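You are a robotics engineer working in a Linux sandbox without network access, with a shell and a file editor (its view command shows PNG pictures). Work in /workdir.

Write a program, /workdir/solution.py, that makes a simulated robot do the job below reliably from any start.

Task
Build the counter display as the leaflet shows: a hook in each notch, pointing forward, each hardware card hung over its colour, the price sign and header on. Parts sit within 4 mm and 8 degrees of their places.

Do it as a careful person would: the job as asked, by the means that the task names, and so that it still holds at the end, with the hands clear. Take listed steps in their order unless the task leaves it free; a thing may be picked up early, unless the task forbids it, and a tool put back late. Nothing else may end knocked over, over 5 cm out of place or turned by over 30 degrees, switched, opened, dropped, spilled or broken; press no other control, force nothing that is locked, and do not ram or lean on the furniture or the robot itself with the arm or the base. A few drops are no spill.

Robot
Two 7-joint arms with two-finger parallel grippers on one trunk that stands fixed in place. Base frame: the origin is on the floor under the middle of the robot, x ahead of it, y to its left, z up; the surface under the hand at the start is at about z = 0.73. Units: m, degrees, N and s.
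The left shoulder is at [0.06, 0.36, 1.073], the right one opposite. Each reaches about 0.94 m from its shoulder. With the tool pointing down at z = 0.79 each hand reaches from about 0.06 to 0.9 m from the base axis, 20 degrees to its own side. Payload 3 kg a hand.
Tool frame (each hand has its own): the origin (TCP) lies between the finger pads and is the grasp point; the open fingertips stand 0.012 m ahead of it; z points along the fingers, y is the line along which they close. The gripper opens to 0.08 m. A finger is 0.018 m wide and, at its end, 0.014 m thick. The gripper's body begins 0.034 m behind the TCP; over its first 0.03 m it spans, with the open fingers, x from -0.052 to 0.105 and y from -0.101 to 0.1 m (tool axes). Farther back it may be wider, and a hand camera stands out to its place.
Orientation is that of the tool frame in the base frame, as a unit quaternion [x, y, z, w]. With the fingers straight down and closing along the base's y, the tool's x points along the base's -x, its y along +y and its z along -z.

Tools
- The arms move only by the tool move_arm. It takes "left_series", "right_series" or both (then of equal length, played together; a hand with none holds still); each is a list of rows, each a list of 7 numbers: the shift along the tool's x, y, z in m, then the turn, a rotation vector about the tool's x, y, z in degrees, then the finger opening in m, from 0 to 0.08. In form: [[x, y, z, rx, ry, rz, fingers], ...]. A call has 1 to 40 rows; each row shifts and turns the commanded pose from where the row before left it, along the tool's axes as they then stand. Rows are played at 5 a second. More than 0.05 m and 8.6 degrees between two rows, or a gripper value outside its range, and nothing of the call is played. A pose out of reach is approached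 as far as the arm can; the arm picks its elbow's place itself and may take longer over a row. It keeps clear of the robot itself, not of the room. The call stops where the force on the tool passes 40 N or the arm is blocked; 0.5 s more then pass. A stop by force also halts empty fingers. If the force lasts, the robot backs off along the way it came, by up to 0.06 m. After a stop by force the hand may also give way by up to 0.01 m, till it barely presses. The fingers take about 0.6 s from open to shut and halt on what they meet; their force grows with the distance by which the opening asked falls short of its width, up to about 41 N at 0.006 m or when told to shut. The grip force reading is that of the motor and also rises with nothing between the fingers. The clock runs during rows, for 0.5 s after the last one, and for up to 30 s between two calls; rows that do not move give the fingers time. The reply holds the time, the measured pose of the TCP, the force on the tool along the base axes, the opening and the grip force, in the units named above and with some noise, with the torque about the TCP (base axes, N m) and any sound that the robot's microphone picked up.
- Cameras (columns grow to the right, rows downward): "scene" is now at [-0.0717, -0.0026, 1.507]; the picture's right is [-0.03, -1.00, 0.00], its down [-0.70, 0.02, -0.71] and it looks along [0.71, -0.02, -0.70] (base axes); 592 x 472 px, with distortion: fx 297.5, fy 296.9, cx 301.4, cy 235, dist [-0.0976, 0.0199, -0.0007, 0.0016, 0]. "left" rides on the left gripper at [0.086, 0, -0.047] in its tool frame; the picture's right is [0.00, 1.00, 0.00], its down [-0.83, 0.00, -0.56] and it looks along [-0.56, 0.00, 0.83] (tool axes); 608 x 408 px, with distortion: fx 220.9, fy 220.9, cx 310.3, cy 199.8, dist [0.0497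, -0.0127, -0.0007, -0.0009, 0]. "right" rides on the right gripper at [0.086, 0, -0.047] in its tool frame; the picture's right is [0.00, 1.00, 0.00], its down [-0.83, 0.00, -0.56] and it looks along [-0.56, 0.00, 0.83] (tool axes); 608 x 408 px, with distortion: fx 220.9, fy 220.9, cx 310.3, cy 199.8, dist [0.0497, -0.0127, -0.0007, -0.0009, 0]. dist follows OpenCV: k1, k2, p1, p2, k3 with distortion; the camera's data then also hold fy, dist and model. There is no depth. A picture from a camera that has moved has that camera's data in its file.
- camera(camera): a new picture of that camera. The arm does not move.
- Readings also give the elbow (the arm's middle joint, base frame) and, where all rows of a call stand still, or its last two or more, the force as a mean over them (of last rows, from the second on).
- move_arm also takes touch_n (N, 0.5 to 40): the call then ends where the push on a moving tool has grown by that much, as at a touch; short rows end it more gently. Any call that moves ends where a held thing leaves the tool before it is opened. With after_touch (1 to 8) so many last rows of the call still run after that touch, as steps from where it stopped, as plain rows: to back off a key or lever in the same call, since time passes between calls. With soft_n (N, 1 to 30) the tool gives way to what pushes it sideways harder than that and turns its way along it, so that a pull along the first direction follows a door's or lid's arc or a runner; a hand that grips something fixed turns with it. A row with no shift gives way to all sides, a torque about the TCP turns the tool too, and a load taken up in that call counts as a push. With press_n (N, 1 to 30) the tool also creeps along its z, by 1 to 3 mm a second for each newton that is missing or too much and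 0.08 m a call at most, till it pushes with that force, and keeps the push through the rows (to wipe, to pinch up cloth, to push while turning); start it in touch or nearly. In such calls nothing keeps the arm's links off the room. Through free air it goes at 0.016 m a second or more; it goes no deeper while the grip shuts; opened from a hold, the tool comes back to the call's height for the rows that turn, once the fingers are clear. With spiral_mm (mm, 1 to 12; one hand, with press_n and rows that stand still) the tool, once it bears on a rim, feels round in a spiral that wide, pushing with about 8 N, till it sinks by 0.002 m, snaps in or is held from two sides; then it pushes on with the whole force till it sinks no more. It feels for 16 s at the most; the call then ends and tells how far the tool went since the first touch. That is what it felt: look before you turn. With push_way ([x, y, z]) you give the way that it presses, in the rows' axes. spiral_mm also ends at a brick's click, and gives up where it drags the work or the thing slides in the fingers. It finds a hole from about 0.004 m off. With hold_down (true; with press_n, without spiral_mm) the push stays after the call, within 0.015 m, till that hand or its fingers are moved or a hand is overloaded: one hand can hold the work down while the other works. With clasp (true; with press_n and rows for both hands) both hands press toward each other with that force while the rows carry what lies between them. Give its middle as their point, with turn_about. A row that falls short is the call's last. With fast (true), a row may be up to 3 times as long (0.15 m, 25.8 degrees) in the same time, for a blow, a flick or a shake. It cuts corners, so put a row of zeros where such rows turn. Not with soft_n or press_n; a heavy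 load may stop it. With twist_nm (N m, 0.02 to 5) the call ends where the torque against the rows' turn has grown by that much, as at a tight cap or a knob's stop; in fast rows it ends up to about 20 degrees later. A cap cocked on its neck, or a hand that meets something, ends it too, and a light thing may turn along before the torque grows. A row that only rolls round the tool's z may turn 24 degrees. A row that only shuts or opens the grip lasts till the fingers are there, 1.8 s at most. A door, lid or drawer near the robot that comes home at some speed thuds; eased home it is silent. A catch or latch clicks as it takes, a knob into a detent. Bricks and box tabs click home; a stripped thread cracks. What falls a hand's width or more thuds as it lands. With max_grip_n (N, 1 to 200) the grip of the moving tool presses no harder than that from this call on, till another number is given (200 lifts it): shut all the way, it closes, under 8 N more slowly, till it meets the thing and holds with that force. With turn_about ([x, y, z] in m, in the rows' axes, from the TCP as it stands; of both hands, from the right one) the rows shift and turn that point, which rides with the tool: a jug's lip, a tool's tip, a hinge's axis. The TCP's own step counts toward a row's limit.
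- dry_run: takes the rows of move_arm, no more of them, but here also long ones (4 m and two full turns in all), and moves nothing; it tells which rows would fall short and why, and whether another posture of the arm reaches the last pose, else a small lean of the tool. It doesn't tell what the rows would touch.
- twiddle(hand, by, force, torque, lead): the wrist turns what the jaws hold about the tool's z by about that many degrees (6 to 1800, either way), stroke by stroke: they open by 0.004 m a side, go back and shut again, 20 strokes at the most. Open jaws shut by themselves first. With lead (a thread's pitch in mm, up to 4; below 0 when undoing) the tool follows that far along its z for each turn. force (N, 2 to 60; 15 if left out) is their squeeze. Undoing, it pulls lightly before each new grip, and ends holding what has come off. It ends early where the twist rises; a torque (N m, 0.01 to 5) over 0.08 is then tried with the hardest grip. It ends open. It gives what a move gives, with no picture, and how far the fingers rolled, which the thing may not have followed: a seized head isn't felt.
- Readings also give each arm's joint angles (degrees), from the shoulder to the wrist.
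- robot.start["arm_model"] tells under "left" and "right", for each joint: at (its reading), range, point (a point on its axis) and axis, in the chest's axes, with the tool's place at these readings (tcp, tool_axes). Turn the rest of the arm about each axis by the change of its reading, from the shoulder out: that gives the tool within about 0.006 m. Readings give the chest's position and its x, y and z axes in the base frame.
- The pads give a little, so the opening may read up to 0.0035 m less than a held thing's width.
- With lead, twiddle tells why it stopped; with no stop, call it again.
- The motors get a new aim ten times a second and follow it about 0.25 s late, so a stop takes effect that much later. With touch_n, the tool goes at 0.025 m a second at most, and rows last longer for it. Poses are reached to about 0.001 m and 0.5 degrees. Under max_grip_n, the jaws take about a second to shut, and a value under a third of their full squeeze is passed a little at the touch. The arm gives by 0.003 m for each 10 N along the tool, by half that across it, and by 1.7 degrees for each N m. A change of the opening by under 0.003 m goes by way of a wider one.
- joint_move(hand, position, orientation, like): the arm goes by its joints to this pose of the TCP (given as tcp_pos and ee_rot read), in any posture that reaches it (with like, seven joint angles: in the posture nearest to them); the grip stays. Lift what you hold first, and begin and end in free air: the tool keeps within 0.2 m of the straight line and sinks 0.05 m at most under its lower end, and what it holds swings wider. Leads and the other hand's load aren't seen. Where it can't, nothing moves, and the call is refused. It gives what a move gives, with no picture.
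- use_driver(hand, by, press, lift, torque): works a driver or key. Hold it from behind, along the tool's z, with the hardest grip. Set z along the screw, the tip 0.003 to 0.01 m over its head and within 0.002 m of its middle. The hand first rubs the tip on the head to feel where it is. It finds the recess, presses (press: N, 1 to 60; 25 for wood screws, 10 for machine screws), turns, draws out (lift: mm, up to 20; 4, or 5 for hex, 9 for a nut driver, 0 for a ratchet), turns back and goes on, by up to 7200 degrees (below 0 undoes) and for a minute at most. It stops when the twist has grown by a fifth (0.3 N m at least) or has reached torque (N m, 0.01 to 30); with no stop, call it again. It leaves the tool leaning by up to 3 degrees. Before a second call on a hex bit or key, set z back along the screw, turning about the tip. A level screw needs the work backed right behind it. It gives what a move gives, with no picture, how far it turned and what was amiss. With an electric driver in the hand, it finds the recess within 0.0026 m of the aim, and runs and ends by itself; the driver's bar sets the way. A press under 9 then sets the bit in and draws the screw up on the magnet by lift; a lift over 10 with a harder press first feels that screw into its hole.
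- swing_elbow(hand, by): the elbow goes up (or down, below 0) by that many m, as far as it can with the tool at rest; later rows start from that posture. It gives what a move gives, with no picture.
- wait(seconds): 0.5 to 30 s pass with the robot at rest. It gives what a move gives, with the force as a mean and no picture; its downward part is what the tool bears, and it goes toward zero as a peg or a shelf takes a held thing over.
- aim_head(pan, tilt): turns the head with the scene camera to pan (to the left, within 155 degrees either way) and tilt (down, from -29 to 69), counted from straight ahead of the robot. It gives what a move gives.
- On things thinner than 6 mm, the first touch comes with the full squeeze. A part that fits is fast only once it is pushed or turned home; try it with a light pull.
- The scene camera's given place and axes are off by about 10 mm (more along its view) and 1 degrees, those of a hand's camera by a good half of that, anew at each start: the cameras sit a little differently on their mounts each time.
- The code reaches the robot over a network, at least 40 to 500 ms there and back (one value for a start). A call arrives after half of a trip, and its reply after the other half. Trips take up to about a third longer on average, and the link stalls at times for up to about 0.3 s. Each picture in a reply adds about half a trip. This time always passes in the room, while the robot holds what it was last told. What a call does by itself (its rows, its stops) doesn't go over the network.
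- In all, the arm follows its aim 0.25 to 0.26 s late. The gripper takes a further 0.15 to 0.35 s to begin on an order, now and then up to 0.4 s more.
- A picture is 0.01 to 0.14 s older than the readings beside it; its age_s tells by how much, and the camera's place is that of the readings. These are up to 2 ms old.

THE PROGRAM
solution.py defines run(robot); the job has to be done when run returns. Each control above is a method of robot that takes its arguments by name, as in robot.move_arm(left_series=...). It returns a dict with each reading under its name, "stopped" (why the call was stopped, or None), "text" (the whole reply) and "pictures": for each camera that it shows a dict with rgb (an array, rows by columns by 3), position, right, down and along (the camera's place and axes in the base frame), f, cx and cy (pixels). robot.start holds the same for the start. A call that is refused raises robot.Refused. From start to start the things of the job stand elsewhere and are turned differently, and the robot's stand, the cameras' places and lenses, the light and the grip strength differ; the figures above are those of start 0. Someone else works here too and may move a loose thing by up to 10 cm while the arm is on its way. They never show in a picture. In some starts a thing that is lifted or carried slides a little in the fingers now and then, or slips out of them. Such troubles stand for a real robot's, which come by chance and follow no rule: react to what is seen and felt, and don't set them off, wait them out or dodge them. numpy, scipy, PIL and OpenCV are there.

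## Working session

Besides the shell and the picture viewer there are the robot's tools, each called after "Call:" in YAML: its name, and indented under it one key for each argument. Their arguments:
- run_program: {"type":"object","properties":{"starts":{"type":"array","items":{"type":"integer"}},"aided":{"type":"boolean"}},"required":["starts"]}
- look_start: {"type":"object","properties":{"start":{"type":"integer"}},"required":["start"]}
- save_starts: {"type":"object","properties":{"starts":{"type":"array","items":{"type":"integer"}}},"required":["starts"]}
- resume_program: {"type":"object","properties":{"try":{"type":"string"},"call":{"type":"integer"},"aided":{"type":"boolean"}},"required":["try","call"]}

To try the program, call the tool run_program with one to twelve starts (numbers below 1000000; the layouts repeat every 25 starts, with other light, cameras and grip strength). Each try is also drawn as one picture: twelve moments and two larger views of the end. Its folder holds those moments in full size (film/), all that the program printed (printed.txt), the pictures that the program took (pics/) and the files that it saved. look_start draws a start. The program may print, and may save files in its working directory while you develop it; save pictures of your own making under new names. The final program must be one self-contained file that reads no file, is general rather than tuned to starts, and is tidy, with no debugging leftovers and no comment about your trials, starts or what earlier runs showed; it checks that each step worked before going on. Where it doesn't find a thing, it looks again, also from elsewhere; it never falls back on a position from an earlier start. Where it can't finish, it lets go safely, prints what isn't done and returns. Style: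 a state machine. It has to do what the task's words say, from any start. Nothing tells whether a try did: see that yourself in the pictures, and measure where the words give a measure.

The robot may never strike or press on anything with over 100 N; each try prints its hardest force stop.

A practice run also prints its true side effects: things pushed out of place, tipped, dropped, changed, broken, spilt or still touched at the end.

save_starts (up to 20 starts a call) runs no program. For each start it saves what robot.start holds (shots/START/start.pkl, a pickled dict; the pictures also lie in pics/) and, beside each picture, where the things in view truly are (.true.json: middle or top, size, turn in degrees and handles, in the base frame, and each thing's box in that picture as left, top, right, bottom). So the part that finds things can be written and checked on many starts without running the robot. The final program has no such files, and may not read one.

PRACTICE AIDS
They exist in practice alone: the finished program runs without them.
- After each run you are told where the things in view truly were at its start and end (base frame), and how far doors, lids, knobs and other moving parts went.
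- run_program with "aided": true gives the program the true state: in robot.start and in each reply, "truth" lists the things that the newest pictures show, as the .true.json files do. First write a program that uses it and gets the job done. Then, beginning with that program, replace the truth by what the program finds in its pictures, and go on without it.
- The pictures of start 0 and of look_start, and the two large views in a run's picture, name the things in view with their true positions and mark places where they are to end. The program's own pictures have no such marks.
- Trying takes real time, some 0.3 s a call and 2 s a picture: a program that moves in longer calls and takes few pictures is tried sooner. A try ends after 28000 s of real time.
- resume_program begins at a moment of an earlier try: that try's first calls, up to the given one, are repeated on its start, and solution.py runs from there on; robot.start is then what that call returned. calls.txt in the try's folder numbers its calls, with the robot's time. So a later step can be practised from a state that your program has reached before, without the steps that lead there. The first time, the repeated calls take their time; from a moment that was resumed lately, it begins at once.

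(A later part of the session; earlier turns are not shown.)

```bash
cd /workdir && cat src/b_kin.py src/g_arm.py
```

```text
# ---------------------------------------------------------------- arm kinematics

class Chain:
    """Kinematics of one arm; every method takes a stack of postures (radians)."""

    def __init__(self, model, chest):
        axes, points = [], []
        T = chest
        for axis, point, at in zip(model["axis"], model["point"], model["at"]):
            axes.append(T[:3, :3] @ unit(axis))
            points.append(apply(T, point))
            T = T @ pose(point) @ turn(axis, -at) @ pose(-np.array(point))
        self.axes, self.points = np.array(axes), np.array(points)
        self.home = T @ pose(model["tcp"], Rotation.from_matrix(np.array(model["tool_axes"]).T).as_matrix())
        self.low, self.high = np.radians(model["range"]).T
        self.shoulder = self.points[1]
        self.skew = np.array([np.cross(np.eye(3), a) for a in self.axes])
        self.skew2 = self.skew @ self.skew
        self.inward = np.sign(self.axes[0, 2])
        elbow, wrist = self.points[[3, 5]]
        balls = [(4, elbow + share * (wrist - elbow) + side * self.axes[5], 0.062)
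                 for share in (0, 0.25, 0.5, 0.75, 1) for side in ((-0.06, 0, 0.06) if share > 0.4 else (0,))]
        back = apply(self.home, (0, 0, -0.207))
        balls += [(5, back + out * self.home[:3, 2], 0.052) for out in (-0.03, 0.01, 0.05)]
        self.ball_links, self.ball_points, self.ball_radii = map(np.array, zip(*balls))

    def links(self, Q):
        """Displacement of each link from the zero posture."""
        R = np.eye(3) + np.sin(Q)[..., None, None] * self.skew + (1 - np.cos(Q))[..., None, None] * self.skew2
        T = np.zeros(Q.shape + (4, 4))
        T[..., :3, :3] = R
        T[..., :3, 3] = self.points - np.einsum("nkij,kj->nki", R, self.points)
        T[..., 3, 3] = 1
        for k in range(1, 7):
            T[:, k] = T[:, k - 1] @ T[:, k]
        return T

    def tool(self, Q):
        return self.links(Q)[:, 6] @ self.home

    def balls(self, Q):
        """Centres of the balls that cover the forearm and the wrist."""
        L = self.links(Q)[:, self.ball_links]
        return np.einsum("nkij,kj->nki", L[..., :3, :3], self.ball_points) + L[..., :3, 3]

    def strain(self, Q):
        """Grows as joints near their stops, the arm straightens or the elbow sinks."""
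        near = np.degrees(np.minimum(Q - self.low, self.high - Q))
        near[:, 3] -= 20
        elbow = self.balls(Q)[:, 0, 2] - self.shoulder[2]
        return (np.maximum(1 - near / 30, 0) ** 2).sum(1) + np.maximum(0.08 - elbow, 0) * 3 + 0.1 * np.abs(Q[:, 2])

    def ease(self, targets):
        """A quick guess at how well the arm reaches tool poses: 0 at best, minus infinity if too far."""
        along_tool = targets[..., :3, 2]
        arm = targets[..., :3, 3] - 0.207 * along_tool - self.shoulder
        ahead = (arm * along_tool).sum(-1)
        length = np.linalg.norm(arm, axis=-1)
        stretch = np.hypot(ahead, np.sqrt(np.maximum(length ** 2 - ahead ** 2, 0)) - 0.088)
        ease = (-np.maximum(stretch - 0.66, 0) * 10 - np.maximum(-ahead / length - 0.1, 0) * 2
                - np.maximum(along_tool[..., 2] + 0.3, 0))
        return np.where((stretch < 0.717) & (ahead > -0.75 * length), ease, -np.inf)

    def seeds(self, targets):
        """Several elbow-up postures to start from for each target: (targets, seeds, joints)."""
        way = targets[:, :3, 3] - 0.2 * targets[:, :3, 2] - self.shoulder
        Q = np.tile(np.radians([[0, 35, 0, 90, roll, 45, -45] for roll in (0, -65, 65, -135, 135)]), (len(targets), 1, 1))
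        Q[..., 0] = self.inward * np.arctan2(way[:, 1], way[:, 0])[:, None]
        spins = np.radians(np.arange(-195, 110, 30))
        trials = np.repeat(Q[:, :, None], len(spins), 2)
        trials[..., 6] = spins
        R = self.tool(trials.reshape(-1, 7))[:, :3, :3].reshape(*trials.shape[:3], 3, 3)
        Q[..., 6] = spins[np.einsum("nskij,nij->nsk", R, targets[:, :3, :3]).argmax(2)]
        return Q

    def solve(self, targets, seeds, rounds=40):
        """Postures near the seeds that reach the targets, and which of them do."""
        Q = np.array(seeds, float)
        targets = np.broadcast_to(targets, (len(Q), 4, 4))
        low, high = self.low + np.radians(5), self.high - np.radians(5)
        low[3], high[5] = np.radians((35, 125))
        lever = 0.25
        live = np.arange(len(Q))
        reached = np.zeros(len(Q), bool)
        for _ in range(rounds):
            q = Q[live] = np.clip(Q[live], low, high)
            L = self.links(q)
            T = L[:, 6] @ self.home
            spin = rotation_vectors(targets[live, :3, :3] @ T[:, :3, :3].transpose(0, 2, 1))
            error = np.hstack([targets[live, :3, 3] - T[:, :3, 3], lever * spin])
            size = np.linalg.norm(error, axis=1)
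            reached[live] = size < 2e-4
            going = size >= 2e-4
            if not going.any():
                break
            live, q, L, T, error, size = (a[going] for a in (live, q, L, T, error, size))
            axes = np.einsum("nkij,kj->nki", L[..., :3, :3], self.axes)
            points = np.einsum("nkij,kj->nki", L[..., :3, :3], self.points) + L[..., :3, 3]
            J = np.concatenate([cross(axes, T[:, None, :3, 3] - points), lever * axes], 2)
            damping = (1e-5 + 0.05 * size ** 2)[:, None, None] * np.eye(6)
            free = np.ones_like(q)
            for _ in range(2):
                W = J * free[..., None]
                step = (W @ np.linalg.solve(W.transpose(0, 2, 1) @ W + damping, error[..., None]))[..., 0]
                free = free * ~(((q <= low) & (step < 0)) | ((q >= high) & (step > 0)))
            Q[live] = q + step * np.minimum(1, 0.5 / np.maximum(np.abs(step).max(1, keepdims=True), 1e-9))
        return Q, reached



# ---------------------------------------------------------------- moving the arms

class Rig:
    """The robot with its latest readings."""

    def __init__(self, robot, world):
        self.robot, self.world, self.readings = robot, world, robot.start
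        self.arms = [Arm(self, "left"), Arm(self, "right")]
        self.arms[0].other, self.arms[1].other = self.arms[::-1]

    def ask(self, control, **arguments):
        """Run one control and tell why it stopped early, if it did."""
        try:
            self.readings = getattr(self.robot, control)(**arguments)
        except self.robot.Refused as refusal:
            raise Trouble(f"{control} was refused: {refusal}") from None
        return self.readings["stopped"]


class Arm:
    """One arm. `aim` is the commanded pose; `load` is the part that it holds, and `grip` tells how."""

    def __init__(self, rig, side):
        self.rig, self.world, self.side, self.other = rig, rig.world, side, None
        start = rig.readings
        self.chain = Chain(start["arm_model"][side], pose(start["chest position"], np.array(start["chest axes"]).T))
        self.outward = -self.chain.inward * Y
        self.aim, self.opening = self.pose, float(np.clip(self.width, 0, 0.08))
        self.load = self.grip = None
        parked = frame(self.chain.shoulder + (0.36, 0, -0.02) + 0.12 * self.outward, -Z, -X)
        self.parked = self.chain.solve(parked, self.chain.seeds(parked[None])[0, :1], 100)[0][0]

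    def reading(self, name):
        return self.rig.readings[f"{self.side}_{name}"]

    @property
    def pose(self):
        return pose(self.reading("tcp_pos"), Rotation.from_quat(self.reading("ee_rot")).as_matrix())

    @property
    def posture(self):
        return np.radians(self.reading("joint angles"))

    @property
    def width(self):
        return self.reading("grip_width")

    @property
    def force(self):
        return np.array(self.reading("ft_force"))

    def hand(self):
        """The hand and what it holds, in the tool frame."""
        if self.load is None:
            return hand_boxes(self.width)
        return hand_boxes(self.width) + self.load.shape.solid.carried(inv(self.grip.poses[0]))

    def links(self, posture=None):
        centres = self.chain.balls((self.posture if posture is None else posture)[None])[0]
        return Boxes([pose(c) for c in centres], np.outer(self.chain.ball_radii, np.ones(3)) * 0.9, Paint.ROBOT)

    def body(self):
        return self.links() + hand_boxes(self.width).carried(self.pose)

    def link_room(self, Q, obstacles):
        centres = self.chain.balls(Q)
        return (obstacles.distance(centres.reshape(-1, 3)).reshape(len(Q), -1) - self.chain.ball_radii).min(1)

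    def room(self, Q, obstacles):
        """Least gap between the arm, with its load, and the obstacles in each posture."""
        return np.minimum(self.link_room(Q, obstacles), self.hand().gaps(self.chain.tool(Q), obstacles, 0.04))

    def reach(self, paths, obstacles, start=None):
        """For each path of tool poses, the best postures to follow it with and their cost (infinite if none)."""
        if start is None:
            seeds = self.chain.seeds(paths[:, 0])
            seeds = np.concatenate([seeds, np.tile(self.posture, (len(paths), 1, 1))], 1)
        else:
            seeds = np.tile(start, (len(paths), 1, 1))
        count = seeds.shape[1]
        Q = np.repeat(seeds.reshape(-1, 1, 7), paths.shape[1], 1)
        cost = np.zeros(len(Q))
        live = np.arange(len(Q))
        for k in range(paths.shape[1]):
            if not len(live):
                break
            before = Q[live, max(k - 1, 0)]
            Q[live, k], good = self.chain.solve(paths[live // count, k], before)
            if k or start is not None:
                good &= np.abs(Q[live, k] - before).max(1) < np.radians(50)
            room = self.link_room(Q[live, k], obstacles)
            cost[live] = np.maximum(cost[live], self.chain.strain(Q[live, k]) + np.maximum(0.03 - room, 0) * 30)
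            live = live[good & (room > 0.006)]
        cost = np.where(np.isin(np.arange(len(Q)), live), cost, np.inf) + 0.1 * np.abs(Q[:, 0] - self.posture).max(1)
        best = cost.reshape(-1, count).argmin(1) + count * np.arange(len(paths))
        return Q[best], cost[best]

    def vias(self, posture):
        """Postures some way up, back or to the side from this one."""
        T = self.chain.tool(posture[None])[0]
        home = unit((self.chain.shoulder - T[:3, 3]) * (1, 1, 0))
        offsets = [rise * Z + pull * home + side * np.cross(Z, home)
                   for rise, pull in ((0.06, 0), (0.12, 0), (0.12, 0.05), (0.2, 0.02), (0.2, 0.12), (0.03, 0.12), (0.3, 0.2))
                   for side in (0, -0.07, 0.07)] + [-0.08 * T[:3, 2], 0.06 * (Z - T[:3, 2])]
        postures, good = self.chain.solve(np.array([moved(T, offset) for offset in offsets]), np.tile(posture, (len(offsets), 1)))
        return postures[good]

    def route(self, goal):
        """Postures that lead to the goal with room to spare, if there are any."""
        if np.abs(goal - self.posture).max() < np.radians(0.3):
            return []
        obstacles = self.world.obstacles(self.load) + self.other.body()
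        ends = np.array([self.posture, goal])
        end_points, end_room = self.chain.tool(ends)[:, :3, 3], self.room(ends, obstacles)
        middle = ends.mean(0) * (1, 0, 1, 0, 1, 1, 1) + np.radians([[0, a, 0, b, 0, 0, 0] for a, b in ((0, 100), (15, 85))])
        nodes = np.vstack([ends, *map(self.vias, ends), middle, self.parked])
        lengths = np.abs(nodes[:, None] - nodes) @ (0.8, 0.8, 0.5, 0.6, 0.3, 0.3, 0.2)

        def toll(a, b):
            """Nothing for a stretch with ample room, more for a tight one; less room will do near the ends."""
            Q = np.linspace(nodes[a], nodes[b], 3 + int(lengths[a, b] / 0.015))
            away = np.linalg.norm(self.chain.tool(Q)[:, None, :3, 3] - end_points, axis=2)
            room, least = self.room(Q, obstacles), np.minimum(0.7 * end_room, end_room - 0.001)
            return next((cost for cost, growth, ample in ((0, 0.2, 0.03), (0.5, 0.04, 0.014))
                         if (room > np.minimum((least + growth * away).min(1), ample)).all()), np.inf)

        costs, tried = lengths + 0.3, set()
        while True:
            total, onward = dijkstra(costs, indices=1, return_predecessors=True)
            if np.isinf(total[0]):
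                return None
            way = [0]
            while way[-1] != 1:
                way.append(onward[way[-1]])
            untried = [(a, b) for a, b in zip(way, way[1:]) if {(a, b), (b, a)}.isdisjoint(tried)]
            if not untried:
                return nodes[way[1:]]
            a, b = min(untried, key=min)
            tried.add((a, b))
            costs[[a, b], [b, a]] += toll(a, b)

    def follow(self, way):
        for posture in way:
            self.swing(posture)

    def travel(self, goal):
        """Go to a posture by the joints, round all that is known to stand in the way."""
        way = self.route(goal)
        if way is None:
            raise Trouble(f"the {self.side} arm finds no free way")
        self.follow(way)

    def swing(self, posture):
        """Move straight by the joints; where the robot will not, go by halves and in the end by rows."""
        start = self.posture
        poses = self.chain.tool(np.linspace(start, posture, 9))
        points, target = poses[:, :3, 3], poses[-1]
        bulge = np.linalg.norm(points - np.linspace(points[0], points[-1], 9), axis=1).max()
        try:
            if bulge > 0.15 or points[:, 2].min() < points[[0, -1], 2].min() - 0.035:
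                raise Trouble("the way bends too much for one move")
            stopped = self.rig.ask("joint_move", hand=self.side, position=target[:3, 3].tolist(),
                                   orientation=Rotation.from_matrix(target[:3, :3]).as_quat().tolist(),
                                   like=np.degrees(posture).tolist())
        except Trouble:
            if np.abs(posture - start).max() > np.radians(30):
                self.swing((start + posture) / 2)
                return self.swing(posture)
            stopped = self.glide(*poses[2::2])
        else:
            self.arrive(target, stopped)
        if stopped or gap(self.pose, target)[0] > 0.01:
            raise Trouble(f"the {self.side} arm was stopped on its way: {stopped}")

    def parked_now(self):
        return np.abs(self.parked - self.posture).max() < np.radians(8)

    def park(self):
        if not self.parked_now():
            self.travel(self.parked)

    def arrive(self, target, stopped):
        """Keep track of the commanded pose and of the load after a move."""
        distance, degrees = gap(self.pose, target)
        self.aim = self.pose if stopped or distance > 0.004 or degrees > 2 else target
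        if self.load is not None:
            self.load.pose = self.pose @ inv(self.grip.poses[0])
            if self.width < 0.4 * self.grip.widths[0]:
                lost, self.load = self.load, None
                self.world.lose(lost)
                raise Trouble(f"the {lost.name} has slipped out of the {self.side} hand")

    def glide(self, *targets, step=0.02, opening=None, **options):
        """Move the tool in straight lines through the targets; tells why it stopped early, if it did."""
        self.opening = self.opening if opening is None else float(min(opening, 0.08))
        poses = [self.aim]
        for target in targets:
            distance, degrees = gap(poses[-1], target)
            count = int(max(1, np.ceil(distance / step), np.ceil(degrees / 6)))
            poses += [between(poses[-1], target, (k + 1) / count) for k in range(count)]
        for first in range(0, len(poses) - 1, 40):
            stretch = poses[first:first + 41]
            steps = [untwist(inv(a) @ b) for a, b in zip(stretch, stretch[1:])]
            rows = [[*v[:3].tolist(), *np.degrees(v[3:]).tolist(), self.opening] for v in steps]
            stopped = self.rig.ask("move_arm", **{f"{self.side}_series": rows}, **options)
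            self.arrive(stretch[-1], stopped)
            if stopped:
                return stopped
        return None

    def settle(self, target, within=0.0003):
        """Take out what is left of the tool's lag behind a pose in free air."""
        for _ in range(3):
            distance, degrees = gap(self.pose, target)
            if distance < within and degrees < 0.25:
                break
            self.glide(self.aim @ inv(self.pose) @ target)

    def feel(self, *targets, step=0.004, force=5):
        """Move so that the tool truly passes through the targets, and end at a touch; tells whether it touched."""
        lag = self.aim @ inv(self.pose)
        return bool(self.glide(*[lag @ target for target in targets], step=step, touch_n=force))

    def fingers(self, opening):
        if abs(min(opening, 0.08) - self.opening) > 5e-4:
            self.glide(self.aim, opening=opening)

    def withdraw(self, distance):
        return distance > 0 and self.feel(self.pose @ shift(z=-distance), step=0.005, force=8)

    def hold(self, part, grip, tool):
        """Note that the fingers hold a part, with the tool at this pose in its frame."""
        self.load, part.pose = part, self.pose @ inv(tool)
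        self.grip = grip.but(poses=tool[None], takes=tool[None], spans=grip.widths)

    def release(self):
        self.load = None
        self.fingers(self.grip.widths[0] + 2 * FINGER_SPARE)
```

```bash
cd /workdir && cat src/h_plan.py
```

```text
# ---------------------------------------------------------------- choosing grips and stations

SPOTS = np.array([shift(x, y) @ turn(Z, degrees) for x in np.arange(-0.15, 0.05, 0.015)
                  for y in np.arange(-0.4, 0.41, 0.025) for degrees in range(0, 360, 30)])


class Site:
    """Where a part is taken from or brought to; `way` lists the offsets by which it leaves that pose."""

    def __init__(self, T, way=(0.05 * Z,), place=None):
        self.pose, self.way, self.place = T, np.array(way, float), place

    def paths(self, grips):
        """Tool poses for each grip: drawn back, at the part, then along its way out."""
        at = self.pose @ grips
        return np.stack([at @ shift(z=-STANDOFF), at] + [moved(at, offset) for offset in self.way], 1)


def sites_at(world, place):
    """The sites of a place, one for each way round that its part fits."""
    seat = world.seat(place) @ shift(z=place.drop)
    return [Site(seat @ twin, (place.way - place.drop * Z) @ seat[:3, :3].T, place) for twin in place.kind.twins]


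def site_of(world, part):
    """A part's present site: it leaves upward, unless it is a card that hangs on a hook."""
    for place in world.places:
        if part.kind is place.kind is CARD and place.supports[0].part:
            seat = world.seat(place)
            if part.miss(seat)[0] < 0.035:
                way = apply(seat, place.way) - part.pose[:3, 3]
                return Site(part.pose, [offset for offset in way if offset @ seat[:3, 0] < 0.002] or way[-1:])
    return Site(part.pose)


class Leg:
    """One transfer by one arm: its grip, its destination and its postures there."""

    def __init__(self, part, arm, grip, destination, postures, score):
        self.part, self.arm, self.grip = part, arm, grip
        self.destination, self.postures, self.score = destination, postures, score


def families(grips):
    """A number for each way of facing the part and place along it."""
    keys = np.c_[np.round(grips.takes[:, :3, :3].reshape(-1, 9) * 20), np.round(grips.points / 0.03)]
    return np.unique(keys + 0.0, axis=0, return_inverse=True)[1].ravel()


def distinct(grips, scores, most):
    """Indices of the best grips, with only one of each family."""
    order = np.argsort(-scores)[:np.isfinite(scores).sum()]
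    return order[np.sort(np.unique(families(grips.only(order)), return_index=True)[1])][:most] if len(order) else order


class Planner:
    """Finds a grip that suits both ends of a transfer, if need be with the part set down between."""

    def __init__(self, rig, part, things=None):
        self.rig, self.world, self.part, self.kind = rig, rig.world, part, part.kind
        self.ground, self.things = self.world.ground(), self.world.things(part) if things is None else things
        self.obstacles = self.ground + self.things
        self.sources = functools.cache(self.sources)

    def rate(self, arm, grips, site):
        """How well each grip suits a site, before the arm's postures are known."""
        scores = arm.chain.ease(site.paths(grips.poses)).min(1)
        if site.place:
            scores[~grips.firm] = -np.inf
        live = np.flatnonzero(np.isfinite(scores))
        clear = grips.only(live).gaps(site.pose, self.ground, 0.002) > GRAZE
        scores[live[~clear]] = -np.inf
        live = live[clear]
        room = grips.only(live).gaps(site.pose, self.things, 0.005)
        for offset, share in itertools.product(site.way, (0.3, 0.65, 1)):
            room = np.minimum(room, grips.only(live).gaps(moved(site.pose, share * offset), self.things, 0.005, 0))
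        scores[live] += np.where(room > GRAZE, (room - 0.005) * 100, -np.inf)
        return scores

    def feasible(self, arm, grips, scores, site):
        """Indices of the rated grips that the arm has postures for, and their scores less the cost of these."""
        chosen = distinct(grips, scores, 60)
        if not len(chosen):
            return chosen, np.zeros(0)
        family = families(grips)
        costs = np.full(family.max() + 1, np.inf)
        costs[family[chosen]] = arm.reach(site.paths(grips.poses[chosen]), self.obstacles)[1]
        scores = scores - costs[family]
        return np.flatnonzero(np.isfinite(scores)), scores[np.isfinite(scores)]

    def askew(self):
        """Grips at a finer choice of leans, with the open fingers askew to the part, which may turn into line as they shut."""
        T, solid, grips = self.part.pose, self.kind.shape.solid, self.kind.grips
        grips = grips.only((np.abs((T @ grips.poses)[:, 2, 1]) < 0.7) & ((T @ grips.poses)[:, 2, 2] < 0.1))
        found = grips.only([])
        for pitch, upright, degrees in itertools.product((0, -5, 5), (True, False), (0, -11, 11, -22, 22, -33, 33, -42, 42)):
            if not degrees and not upright:
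                continue
            poses = grips.turned(grips.poses[:, :3, 1], pitch) @ grips.poses
            axes = T[2, :3] if upright else unit(np.cross(T[2, :3], poses[:, :3, 1]))
            skew = grips.but(poses=poses, takes=grips.turned(axes, degrees) @ poses, margins=grips.margins * 0.4,
                             merits=grips.merits - 1 - abs(degrees) / 20, firm=grips.firm & False)
            skew = skew.only(np.isfinite([arm.chain.ease(T @ skew.takes) for arm in self.rig.arms]).any(0))
            skew = skew.only(skew.taking().gaps(T, self.obstacles, 0.002, 0) > 0)
            for width in np.unique(skew.widths):
                these = skew.only(skew.widths == width)
                for pad in (0, 4):
                    these = these.only(finger_boxes(width - 0.005).only([pad]).gaps(these.takes, solid, 0.001) < -0.002)
                turned = T @ these.takes @ inv(these.poses)
                these = these.only((solid.gaps(turned, self.things, 0.001) > -0.002)
                                   & (self.world.sunk(self.kind.shape, turned) < 0.007))
                for span in np.arange(width + 0.002, 0.073, 0.004):
                    these = these.but(spans=np.full(len(these), span))
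                    clear = hand_boxes(span + 0.003, STANDOFF, 0.004).gaps(these.takes, solid, 0.001) > 0
                    found, these = found + these.only(clear), these.only(~clear)
        return found

    def pinned(self, things):
        """Whether one of the things lies on the part or hangs on its rod."""
        way, solid = site_of(self.world, self.part).way[0], self.part.shape.solid
        poses = np.array([moved(self.part.pose, share * way) for share in np.linspace(0, 1, 25)])
        gaps = solid.gaps(poses, things, 0.001)
        return gaps.min() < min(gaps[0], 0) - 0.0025 or solid.only(solid.paints == Paint.STEEL).gaps(poses[:1], things, 0)[0] < -0.007

    def sources(self, askew=False):
        """For each arm that holds the part or can take it: its grips and their scores."""
        for arm in self.rig.arms:
            if arm.load is self.part:
                return [(arm, arm.grip, np.zeros(1))]
        site, found = site_of(self.world, self.part), []
        if self.pinned(self.things):
            return []
        grips = self.askew() if askew else self.kind.grips
        merits = grips.merits - 1.5 * sum(np.abs(grips.takes[:, :3, :3] - miss[:3, :3]).max((1, 2)) < 0.3
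                                          for miss in self.part.misses)
        for arm in self.rig.arms:
            good, scores = self.feasible(arm, grips.taking(), self.rate(arm, grips.taking(), site) + merits, site)
            if len(good):
                found.append((arm, grips.only(good), scores))
        return found

    def any_sources(self):
        return self.sources(False) or self.sources(True)

    def endings(self, sites):
        """For each arm and each site, the grips with which it can bring the part there, and their scores."""
        grips, found = self.kind.grips, []
        for arm, site in itertools.product(self.rig.arms, sites):
            good, scores = self.feasible(arm, grips, self.rate(arm, grips, site) + grips.merits, site)
            if len(good):
                found.append((arm, grips.only(good), scores))
        return found

    def direct(self, sources, sites):
        """The best leg from the sources straight to one of the sites."""
        legs = []
        for (arm, grips, scores), site in itertools.product(sources, sites):
            scores = scores + self.rate(arm, grips, site)
            chosen = distinct(grips, scores, 12)
            if len(chosen):
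                bring, costs = arm.reach(site.paths(grips.poses[chosen]), self.obstacles)
                legs += [Leg(self.part, arm, grips.only([k]), site, postures, scores[k] - cost)
                         for k, postures, cost in zip(chosen, bring, costs) if np.isfinite(cost)]
        return max(legs, key=lambda leg: leg.score, default=None)

    def spots(self, shunned, rest):
        """Free places on the board to set the part down in one way, and their merits."""
        shape, board = self.kind.shape, self.world.board
        poses = SPOTS @ rest
        corners = poses[:, :2, :3] @ shape.corners.T + poses[:, :2, 3:]
        poses = board @ poses[(np.abs(corners).max(2) < BOARD.high[:2] - 0.006).all(1)]
        room = Boxes([pose(shape.middle)], [(shape.high - shape.low) / 2]).gaps(poses, self.things + shunned, 0.05)
        middles = poses[:, :3, :3] @ shape.middle + poses[:, :3, 3]
        merits = room * 15 - np.abs(middles[:, 1] - board[1, 3]) - np.linalg.norm(middles - self.part.middle, axis=1)
        return poses[room > 0.008], merits[room > 0.008]

    def promise(self, options, poses):
        """A quick guess at how well the best of the grips suits each pose; all these rest in the same way."""
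        best = np.full(len(poses), -np.inf)
        for arm, grips, scores in options if len(poses) else ():
            chosen = distinct(grips, np.where(grips.gaps(poses[0], self.ground, 0.002) > GRAZE, scores, -np.inf), 30)
            if len(chosen):
                best = np.maximum(best, (arm.chain.ease(poses[:, None] @ grips.poses[chosen]) + scores[chosen]).max(1))
        return best

    def by_stop(self, sources, endings, layings, stations, later, shunned):
        """A leg to a station, or to a spot on the board, from which one of the endings can take the part on.

        layings: pairs of a way to rest and the way in which the part is set down for it
        later: a planner for things as they will stand by then"""
        spots = [(poses, poses @ inv(rest) @ laid, merits)
                 for rest, laid in layings for poses, merits in [later.spots(self.things + shunned, rest)]]
        promise = np.concatenate([self.promise(sources, laid) + self.promise(endings, poses) for poses, laid, _ in spots])
        poses, laid, merits = map(np.concatenate, zip(*spots))
        order = np.argsort(-(merits + promise))[:np.isfinite(promise).sum()]
        order = order[np.unique(np.geomspace(1, len(order), 200).astype(int)) - 1] if len(order) else order
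        stops = [(site, site, 1) for site in stations] + [(Site(laid[k], [0.04 * Z]), Site(poses[k]), merits[k]) for k in order]
        found = []
        for end, start, merit in stops:
            suits = all(any(np.isfinite(planner.rate(arm, grips, site)).any() for arm, grips, _ in options)
                        for planner, options, site in ((later, endings, start), (self, sources, end)))
            first = suits and self.direct(sources, [end])
            second = first and later.direct(endings, [start])
            if second:
                first.score += second.score + merit
                found.append(first)
            if len(found) >= 8:
                break
        return max(found, key=lambda leg: leg.score, default=None)

    def aside(self, endings, stations=(), later=None, shunned=Boxes()):
        """A leg to a stop from which one of the endings can take the part on, or else any firm grip."""
        firm = self.kind.grips.only(self.kind.grips.firm)
        for takers, askew, layings in itertools.product((endings, [(arm, firm, firm.merits) for arm in self.rig.arms]), (False, True),
                                                        ([(rest, rest) for rest in self.kind.stable], self.kind.tipped)):
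            if takers and layings and self.sources(askew):
                leg = self.by_stop(self.sources(askew), takers, layings, stations, later or self, shunned)
                if leg:
                    return leg
        return None

    def onward(self, site):
        """A leg that brings the held part to the site; a spot on the board may be missed by a little in height."""
        sites = [site] if site.place else [Site(moved(site.pose, rise * Z), site.way) for rise in (0, 0.003, 0.006)]
        return next(filter(None, (self.direct(self.sources(), [site]) for site in sites)), None)

    def anywhere(self):
        """A leg that lays the held part on a free spot: in a stable way if the hand allows, or else tilted as it is now."""
        (arm, grip, _), = self.sources()
        stable = itertools.product((0, 0.003, 0.006, 0.012), self.kind.stable)
        for rise, rest in (*stable, *itertools.product((0, 0.01, 0.025), [self.kind.resting(self.part.pose[2, :3])])):
            poses, merits = self.spots(Boxes(), rest)
            poses = moved(poses, rise * Z)
            merits = merits + arm.chain.ease(poses @ grip.poses[0]) - [gap(T, self.part.pose)[1] / 100 for T in poses]
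            legs = (self.direct(self.sources(), [Site(T, [0.04 * Z])]) for T in poses[np.argsort(-merits)[:20]])
            leg = next(filter(None, legs), None)
            if leg:
                return leg
        return None


class Strategy:
    """Decides which part to move next and where to: first those that the display would shut in, then the next in order.

    It answers with errands: a function that plans a leg from where the part is, and the leg that it gives now."""

    def __init__(self, rig):
        self.rig, self.world = rig, rig.world
        self.verdicts, self.slack = {}, 0.0

    def planner(self, part):
        """A planner for things as they stand; the hand may push loose parts aside by the slack."""
        loose = self.world.loose(part)
        small = [other for other in loose if other.kind in (HOOK, CARD)]
        return Planner(self.rig, part, sum((other.solid.grown(-self.slack) for other in small), self.world.things(part, *small)))

    def alone(self, part, filled=()):
        """A planner for the part with all loose parts gone and these places filled."""
        built = [place.kind.shape.solid.carried(self.world.board @ place.home).grown(0.003) for place in filled if not place.part]
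        return Planner(self.rig, part, sum(built, self.world.things(part, *self.world.loose())))

    def at_its_turn(self, part):
        places = self.world.places
        return self.alone(part, places[:max(k for k, place in enumerate(places) if place.takes(part))])

    def places_for(self, part):
        return [place for place in self.world.places if place.takes(part) and not place.part]

    def endangered(self, part):
        """Whether the part will be out of reach when its turn has come."""
        T, verdict = self.verdicts.get(part, (None, None))
        if T is None or part.miss(T)[0] > 0.003 or part.miss(T)[1] > 3:
            verdict = not self.at_its_turn(part).sources()
            self.verdicts[part] = part.pose, verdict
        return verdict

    def in_the_way(self, place, part):
        """The loose parts that lie where this one has to pass into the place."""
        poses = sites_at(self.world, place)[0].paths(np.eye(4)[None])[0, 1:]
        return [other for other in self.world.loose(part) if part.shape.solid.gaps(poses, other.solid, 0.002).min() < 0]

    def send(self, part, place):
        """The next leg on a part's way to a place, if need be by way of a like place or of the board."""
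        planner, sites = self.planner(part), sites_at(self.world, place)
        leg = planner.direct(planner.any_sources(), sites)
        endings = not leg and planner.any_sources() and planner.endings(sites)
        if endings:
            leg = planner.aside(endings, [site for other in self.places_for(part) if other is not place and part.kind is POST
                                          and not self.in_the_way(other, part) for site in sites_at(self.world, other)])
        return leg

    def clear(self, part, shunned=Boxes()):
        """The next leg on a part's way to a spot where it can be had at its turn."""
        planner, later = self.planner(part), self.at_its_turn(part)
        sites = [site for place in self.places_for(part)[:1] for site in sites_at(self.world, place)]
        return planner.any_sources() and planner.aside(later.endings(sites), (), later, shunned)

    def hindrances(self, part, T, options):
        """For a few of the grips on the part at T: the loose parts in the hand's way, and the room that it needs."""
        found = []
        for _, grips, scores in options:
            for k in distinct(grips, scores, 30):
                hand = hand_boxes(grips.spans[k] + 2 * FINGER_SPARE, STANDOFF, 0.005).carried(T @ grips.takes[k])
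                hand += hand.carried(shift(z=0.04))
                others = [other for other in self.world.loose(part) if hand.gaps(np.eye(4)[None], other.solid, 0.002)[0] < 0.001]
                found.append((len(others) - 0.1 * scores[k], others, hand))
        return [(others, hand) for _, others, hand in sorted(found, key=lambda option: option[0])]

    def unblock(self, part, hindrances, place, depth=2):
        """An errand that takes one of the hindrances out of the way; `place` is the one that is due."""
        tried = set()
        for others, hand in hindrances:
            for other in others:
                if other not in tried:
                    tried.add(other)
                    plans = [functools.partial(self.clear, other, hand.grown(0.01))]
                    if place.takes(other) and self.alone(part, [place]).any_sources():
                        plans.insert(0, functools.partial(self.send, other, place))
                    errand = first_of(plans) or depth and self.uncover(other, place, depth - 1)
                    if errand:
                        return errand
        return None

    def uncover(self, part, place, depth=2):
        """An errand that helps the hand to get at the part."""
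        planner = self.planner(part)
        lying_on = [other for other in self.world.loose(part) if planner.pinned(other.solid)]
        if lying_on:
            return self.unblock(part, [(lying_on, part.solid.grown(0.05))], place, depth)
        if not planner.any_sources():
            return self.unblock(part, self.hindrances(part, part.pose, self.alone(part).any_sources()), place, depth)
        return None

    def rescue(self, place):
        """An errand that gets a part away from where it would be out of reach later."""
        errands = (first_of([functools.partial(self.clear, part)]) or self.uncover(part, place)
                   for part in self.world.loose() if not place.takes(part) and self.endangered(part))
        return next(filter(None, errands), None)

    def fill(self, place):
        """An errand that brings a part nearer to the place."""
        later = self.world.places[self.world.places.index(place):]
        parts = self.world.loose() + [other.part for other in later if other.part and other.kind is POST]
        parts = [part for part in parts if place.takes(part)]
        for part in parts:
            intruders = [other for other in self.in_the_way(place, part) if other not in parts]
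            if intruders:
                return self.unblock(part, [(intruders, Boxes())], place)
        parts = [part for part in parts if not self.in_the_way(place, part)]
        errands = [first_of([functools.partial(self.send, part, place)]) for part in parts]
        if any(errands):
            return max(filter(None, errands), key=lambda errand: errand[1].score + 10 * (errand[1].destination.place is place))
        site = sites_at(self.world, place)[0]
        errands = (self.uncover(part, place)
                   or self.unblock(part, self.hindrances(part, site.pose, self.alone(part).endings([site])), place)
                   for part in parts)
        return next(filter(None, errands), None)

    def errand(self, place):
        """What to do next while this place is due."""
        for step in (self.rescue, self.fill):
            for self.slack in (0.0, 0.003, 0.007):
                errand = step(place)
                if errand:
                    return errand
        return None


def first_of(plans):
    """The first plan that yields a leg, and that leg."""
    for plan in plans:
        leg = plan()
        if leg:
            return plan, leg
    return None
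```

```bash
cd /workdir && cat src/i_eyes.py
```

```text
# ---------------------------------------------------------------- looking

# Where the left camera stands, what it looks at (mm, in the board's frame) and where its picture's down points.
HIGH_VIEWS = [((-250, 400, 310), (-90, 380, 0), X), ((-30, 330, 300), (20, 100, 0), -Y), ((110, 400, 330), (110, 380, 0), -X),
              ((90, 130, 330), (70, 100, 0), -X), ((-150, 80, 330), (-120, 80, 0), -X), ((-170, 200, 300), (50, 150, 0), X),
              ((-50, 20, 300), (0, 220, 0), Y)]
CLOSE_VIEWS = [((30, 130, 170), (55, 20, 16), -Y), ((30, 20, 190), (55, 20, 16), -X), ((-20, -40, 160), (55, 40, 16), X + Y)]
SIGHT_WAYS = np.array([(turn(Z, round_about) @ turn(Y, -up))[:3, 0]
                       for up in (5, 20, 35, 50, 65, 80) for round_about in range(0, 360, 20)])
SIGHT_FRAMES = np.array([[frame(0, -way, np.cross(way, Z)) @ turn(Z, roll) for roll in range(0, 360, 45)] for way in SIGHT_WAYS])


class Eyes:
    """Takes pictures and keeps the world in step with them; `views` holds those since a part was last moved."""

    def __init__(self, rig):
        self.rig, self.world, self.views = rig, rig.world, []
        pictures = rig.readings["pictures"]
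        self.lenses = {camera: Lens(picture) for camera, picture in pictures.items()}
        self.mounts = {arm: inv(arm.pose) @ given_pose(pictures[arm.side]) for arm in rig.arms}
        self.random = np.random.default_rng(0)

    def picture(self, camera, blockers):
        view = View(self.rig.robot.camera(camera=camera)["pictures"][camera], self.lenses[camera], blockers)
        view.weigh_colours(self.world.drawn())
        return view

    def shoot(self, arm):
        view = self.picture(arm.side, finger_boxes(arm.width).carried(arm.pose) + arm.other.body())
        self.views = self.views[-19:] + [view]
        return view

    def glance(self, arm):
        """Fresh views: from a working arm, whose readings set the frame, and from the other one if that is watching."""
        self.views = []
        self.shoot(arm).play = 0.1
        if not arm.other.parked_now():
            self.shoot(arm.other).play = 4

    def point(self, arm, cameras, shunned=Boxes()):
        """Bring a hand's camera to the first of these poses that the arm can get to; tells whether there was one."""
        tools = cameras @ inv(self.mounts[arm])
        tools = tools[np.isfinite(arm.chain.ease(tools))]
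        obstacles = self.world.obstacles() + arm.other.body() + shunned
        batches = (some[arm.hand().gaps(some, obstacles, 0.03) > 0.018][:24] for some in np.array_split(tools, 1 + len(tools) // 50))
        reached = (arm.reach(some[:, None], obstacles) for some in batches if len(some))
        for posture in itertools.islice((q for postures, costs in reached for q in postures[costs < 2.5][:2, 0]), 4):
            way = arm.route(posture)
            if way is not None:
                arm.follow(way)
                return True
        return False

    def tour(self, stops, scatter=0.0):
        """Take a picture with each hand from each of the stops, or from as near to it as there is room."""
        for arm in self.rig.arms:
            mirror = np.array([1, arm.outward[1], 1])
            for eye, target, down in stops:
                eye, target = apply(self.world.board, np.array([eye, target]) * mirror / 1000)
                eye += scatter * self.random.uniform(-1, 1, 3) * (1, 1, 0)
                home = unit((arm.chain.shoulder - eye) * (1, 1, 0))
                shifts = sorted((rise * Z + pull * home for rise in np.arange(0, 0.1, 0.015) for pull in np.arange(0, 0.2, 0.02)),
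                                key=np.linalg.norm)
                if self.point(arm, np.array([frame(eye + v, target - eye - v, np.cross(down * mirror, target - eye - v))
                                             for v in shifts])):
                    self.shoot(arm)
            arm.park()

    def vantages(self, arm, points, distance, screens, across):
        """Camera poses and their merits, the best first: from where the points are in sight and have not been seen yet.

        `across` is a line along which a look would tell most, if there is one."""
        middle = points.mean(0)
        earlier = [view.eye - middle for view in self.views if view.project(middle)[1]]
        novelty = [min([angle(way, other) for other in earlier if np.linalg.norm(other) < 1.6 * distance] + [50]) / 50
                   for way in SIGHT_WAYS]
        in_sight = [1 - screens.hide(points, middle + distance * way).mean() for way in SIGHT_WAYS]
        merits = 3 * np.array(in_sight) + 1.5 * np.array(novelty) + 0.5 * SIGHT_WAYS[:, 2] + np.abs(SIGHT_WAYS @ across)
        further = np.array([1, 1.25, 1.55])[:, None, None]
        cameras = (SIGHT_FRAMES @ np.array([shift(z=-distance * factor) for factor in further.ravel()])[:, None, None])
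        cameras = moved(cameras.reshape(-1, 4, 4), middle)
        tools = cameras @ inv(self.mounts[arm])
        merits = (np.broadcast_to(merits[:, None] - 1.5 * further, (3, *SIGHT_FRAMES.shape[:2])).ravel() + arm.chain.ease(tools)
                  + 0.15 * np.einsum("nij,ij->n", tools[:, :3, :3], arm.pose[:3, :3])
                  - np.linalg.norm(tools[:, :3, 3] - arm.pose[:3, 3], axis=1))
        order = np.argsort(-merits)[:900]
        return cameras[order], merits[order]

    def look_at(self, points, distance, part=None, busy=None):
        """Take one more picture of the points, which may lie on a part; a busy arm stays where it is meanwhile."""
        screens = (self.world.drawn(part) + (busy.body() if busy else Boxes())).grown(-0.002)
        options = [(arm, *self.vantages(arm, points, distance, screens, 0 * Z)) for arm in self.rig.arms if arm is not busy]
        for arm, cameras, _ in sorted(options, key=lambda option: -option[2][0]):
            if not busy:
                arm.other.park()
            if self.point(arm, cameras, busy.body().grown(0.02) if busy else Boxes()):
                self.shoot(arm)
                break

    def look_at_part(self, part, busy=None):
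        self.look_at(part.marks(), 0.12 + 0.4 * np.ptp(part.shape.corners), part, busy)

    def watch(self, arm, site, room):
        """Bring the other hand's camera to where it sees the held part and its site, but keeps out of the room."""
        part = arm.load
        screens = (self.world.drawn(part) + arm.body()).grown(-0.002)
        cameras, _ = self.vantages(arm.other, np.vstack([part.marks(), part.marks(site.pose)]),
                                   0.15 + 0.3 * np.ptp(part.shape.corners), screens, arm.pose[:3, 1])
        self.point(arm.other, cameras, room.grown(0.015))

    def find_board(self):
        """Find the plinth roughly: with the head's camera, turned this way and that, or else with a hand's."""
        level = TABLE_HEIGHT - BOARD.low[2] + (PLINTH_TOP + 1) / 1000
        for pan, tilt in ((0, 45), (0, 35), (20, 45), (-20, 45), (0, 58)):
            self.rig.ask("aim_head", pan=pan, tilt=tilt)
            found = find_patches(self.picture("scene", Boxes()), level)
            if found:
                return found[0]
        for arm, ahead in itertools.product(self.rig.arms, (0.75, 0.6, 0.9)):
            eye, target = np.array([0.45, 0, 1.15]) + 0.1 * arm.outward, np.array([ahead, 0, level])
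            arm.other.park()
            found = self.point(arm, frame(eye, target - eye, -Y)[None]) and find_patches(self.shoot(arm), level)
            if found:
                return found[0]
        raise Trouble("the plinth is nowhere to be seen")

    def calibrate(self, roughly):
        """Find where the board lies and how the hands' cameras sit, from the plinth in all the views."""
        if roughly:
            level = apply(self.world.board, Z * (PLINTH_TOP + 1) / 1000)[2]
            sightings = [(view, *patch) for view in self.views for found in [find_patches(view, level)] if found for patch in found[1]]
            if min(sum(view.lens is self.lenses[arm.side] for view, _, _ in sightings) for arm in self.rig.arms) < 8:
                self.world.board = None
                raise Trouble("the hands' cameras see too little of the plinth")
            self.world.board = align_patches(self.world.board, sightings)
        plinth = Guess(PLINTH, self.world.board, spread_of(5, (0.01, 0.01, 1)))
        adjust([plinth], self.views, self.world.shown(), lenses=[self.lenses[arm.side] for arm in self.rig.arms])
        self.world.board = self.world.plinth = plinth.pose
        for view in self.views:
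            view.weigh_colours(self.world.drawn())

    def first_survey(self, scatter):
        """Find the board, the leaflet and the parts, and how the cameras sit."""
        if self.world.board is None:
            self.world.board = self.find_board()
        self.views = []
        self.tour(HIGH_VIEWS, scatter)
        self.calibrate(roughly=True)
        self.world.leaflet.pose = Finder(self.world, self.world.leaflet, self.views).leaflet().pose
        doubtful = self.seek_lost()
        self.tour(CLOSE_VIEWS)
        self.calibrate(roughly=False)
        for part in self.world.known(self.world.leaflet):
            self.confirm(part)
        for part in doubtful:
            self.inspect(part)
        self.world.take_stock()

    def survey(self, scatter):
        """Look over the whole table again."""
        self.views = []
        self.tour(HIGH_VIEWS, scatter)
        self.update(self.world.known(self.world.leaflet))

    def look_around(self, point):
        """Look at the surroundings of a point, and at the board below it, from three sides."""
        self.views = []
        below = np.r_[point[:2], self.world.board[2, 3] + 0.01]
        ring = np.array([below + 0.07 * turn(Z, degrees)[:3, 0] for degrees in range(0, 360, 30)] + 4 * [point])
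        for _ in range(3):
            self.look_at(ring, 0.22)
        self.update([part for part in self.world.known(self.world.leaflet) if part.solid.distance(ring).min() < 0.06])

    def update(self, parts):
        """Check those of the parts that the views show, and seek all that are lost."""
        shown = [part for part in parts if not self.world.bears(part) and Finder(self.world, part, self.views).shows()]
        unsure = [part for part in shown if not self.confirm(part)]
        doubtful = self.seek_lost()
        for part in unsure:
            self.locate(part)
        for part in doubtful:
            self.inspect(part)
        self.world.take_stock()

    def confirm(self, part, *other_poses, least=0.0):
        """Whether the views bear out that the part is about where it is thought to be; if so, its pose is refined."""
        finder = Finder(self.world, part, self.views)
        guess = finder.follow(*other_poses)
        if not guess:
            return False
        doubt = guess.doubt(part.shape.corners)
        has_moved = np.linalg.norm(part.marks(guess.pose) - part.marks(), axis=1).max() > 0.003 + doubt
        if finder.trust(guess) < (1 if has_moved else least):
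            return False
        if has_moved or doubt < 0.0015:
            part.pose = guess.pose
        return True

    def locate(self, part, *other_poses, busy=None):
        """Make sure where a part is: in doubt with more looks, and then by a search. It is lost if that fails."""
        for least in (0.3, 0.1):
            if self.confirm(part, *other_poses, least=least):
                return
            self.look_at_part(part, busy)
        if not self.confirm(part, *other_poses):
            self.search(part)

    def search(self, part):
        """Seek a part all over the views; tells how far the find is to be trusted."""
        finder = Finder(self.world, part, self.views)
        seats = [self.world.seat(place) for place in self.world.places
                 if place.takes(part) and place.carried() and place.part in (None, part)]
        guess = finder.search([T for T in (part.pose, part.last_seen) if T is not None][:1] + seats + finder.seeds(10))
        if guess:
            part.pose = guess.pose
        else:
            self.world.lose(part)
        return finder.trust(guess)

    def seek_lost(self):
        """Seek the lost parts; gives the finds that are in doubt."""
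        return [part for part in self.world.parts if part.pose is None and 0 < self.search(part) < 1]

    def inspect(self, part):
        """Have a closer look at a part, from two sides, and fit it afresh."""
        for _ in range(2):
            self.look_at_part(part)
        self.search(part)

    def gauge(self, place, guesses):
        """Fit the plinth, what carries a place and these guesses (by part) to the views, and the views to each other."""
        for support in place.supports:
            spread = spread_of(1.2, 1.5 if support.kind is HOOK else 0.3)
            guesses = {**guesses, support.part: Guess(support.part.shape, support.found, spread)}
        plinth = Guess(PLINTH, self.world.board, spread_of((1.2, 1.2, 0.8), 0.15), self.world.board @ place.home)
        self.views = adjust([plinth, *guesses.values()], self.views, self.world.shown(*guesses))
        self.world.plinth = plinth.pose
        for part, guess in guesses.items():
            part.pose = guess.pose

    def check_hold(self, arm, place=None):
        """Measure how the held part sits in the fingers, and where a place is; tells how far the part has slid."""
        part, before = arm.load, arm.load.pose
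        self.glance(arm)
        if place:
            self.gauge(place, {})
        finder = Finder(self.world, part, self.views)
        guess = finder.in_hand(arm.pose, arm.grip.widths[0])
        if finder.trust(guess) > (0.5 if len(self.views) == 1 else -0.3):
            part.pose = guess.pose
        if place:
            self.gauge(place, {part: pinched(part.shape, part.pose, arm.pose, 1)})
        arm.hold(part, arm.grip, inv(part.pose) @ arm.pose)
        return part.miss(before)

    def sits_well(self, part, place, strictly):
        """Whether the views show a part in its place; strictly, with some of the tolerance to spare."""
        if part.miss(self.world.seat(place))[0] > 0.012:
            return False
        self.gauge(place, {part: Finder(self.world, part, []).loosely(part.pose, 1)})
        seat = self.world.seat(place)
        if not strictly:
            return within(part.miss(seat), *TOLERANCE)
        sideways = abs(apply(inv(seat), part.middle)[1])
        return within(part.miss(seat), *np.multiply(TOLERANCE, 0.75)) and (part.kind is not POST or sideways < 0.0015)
```

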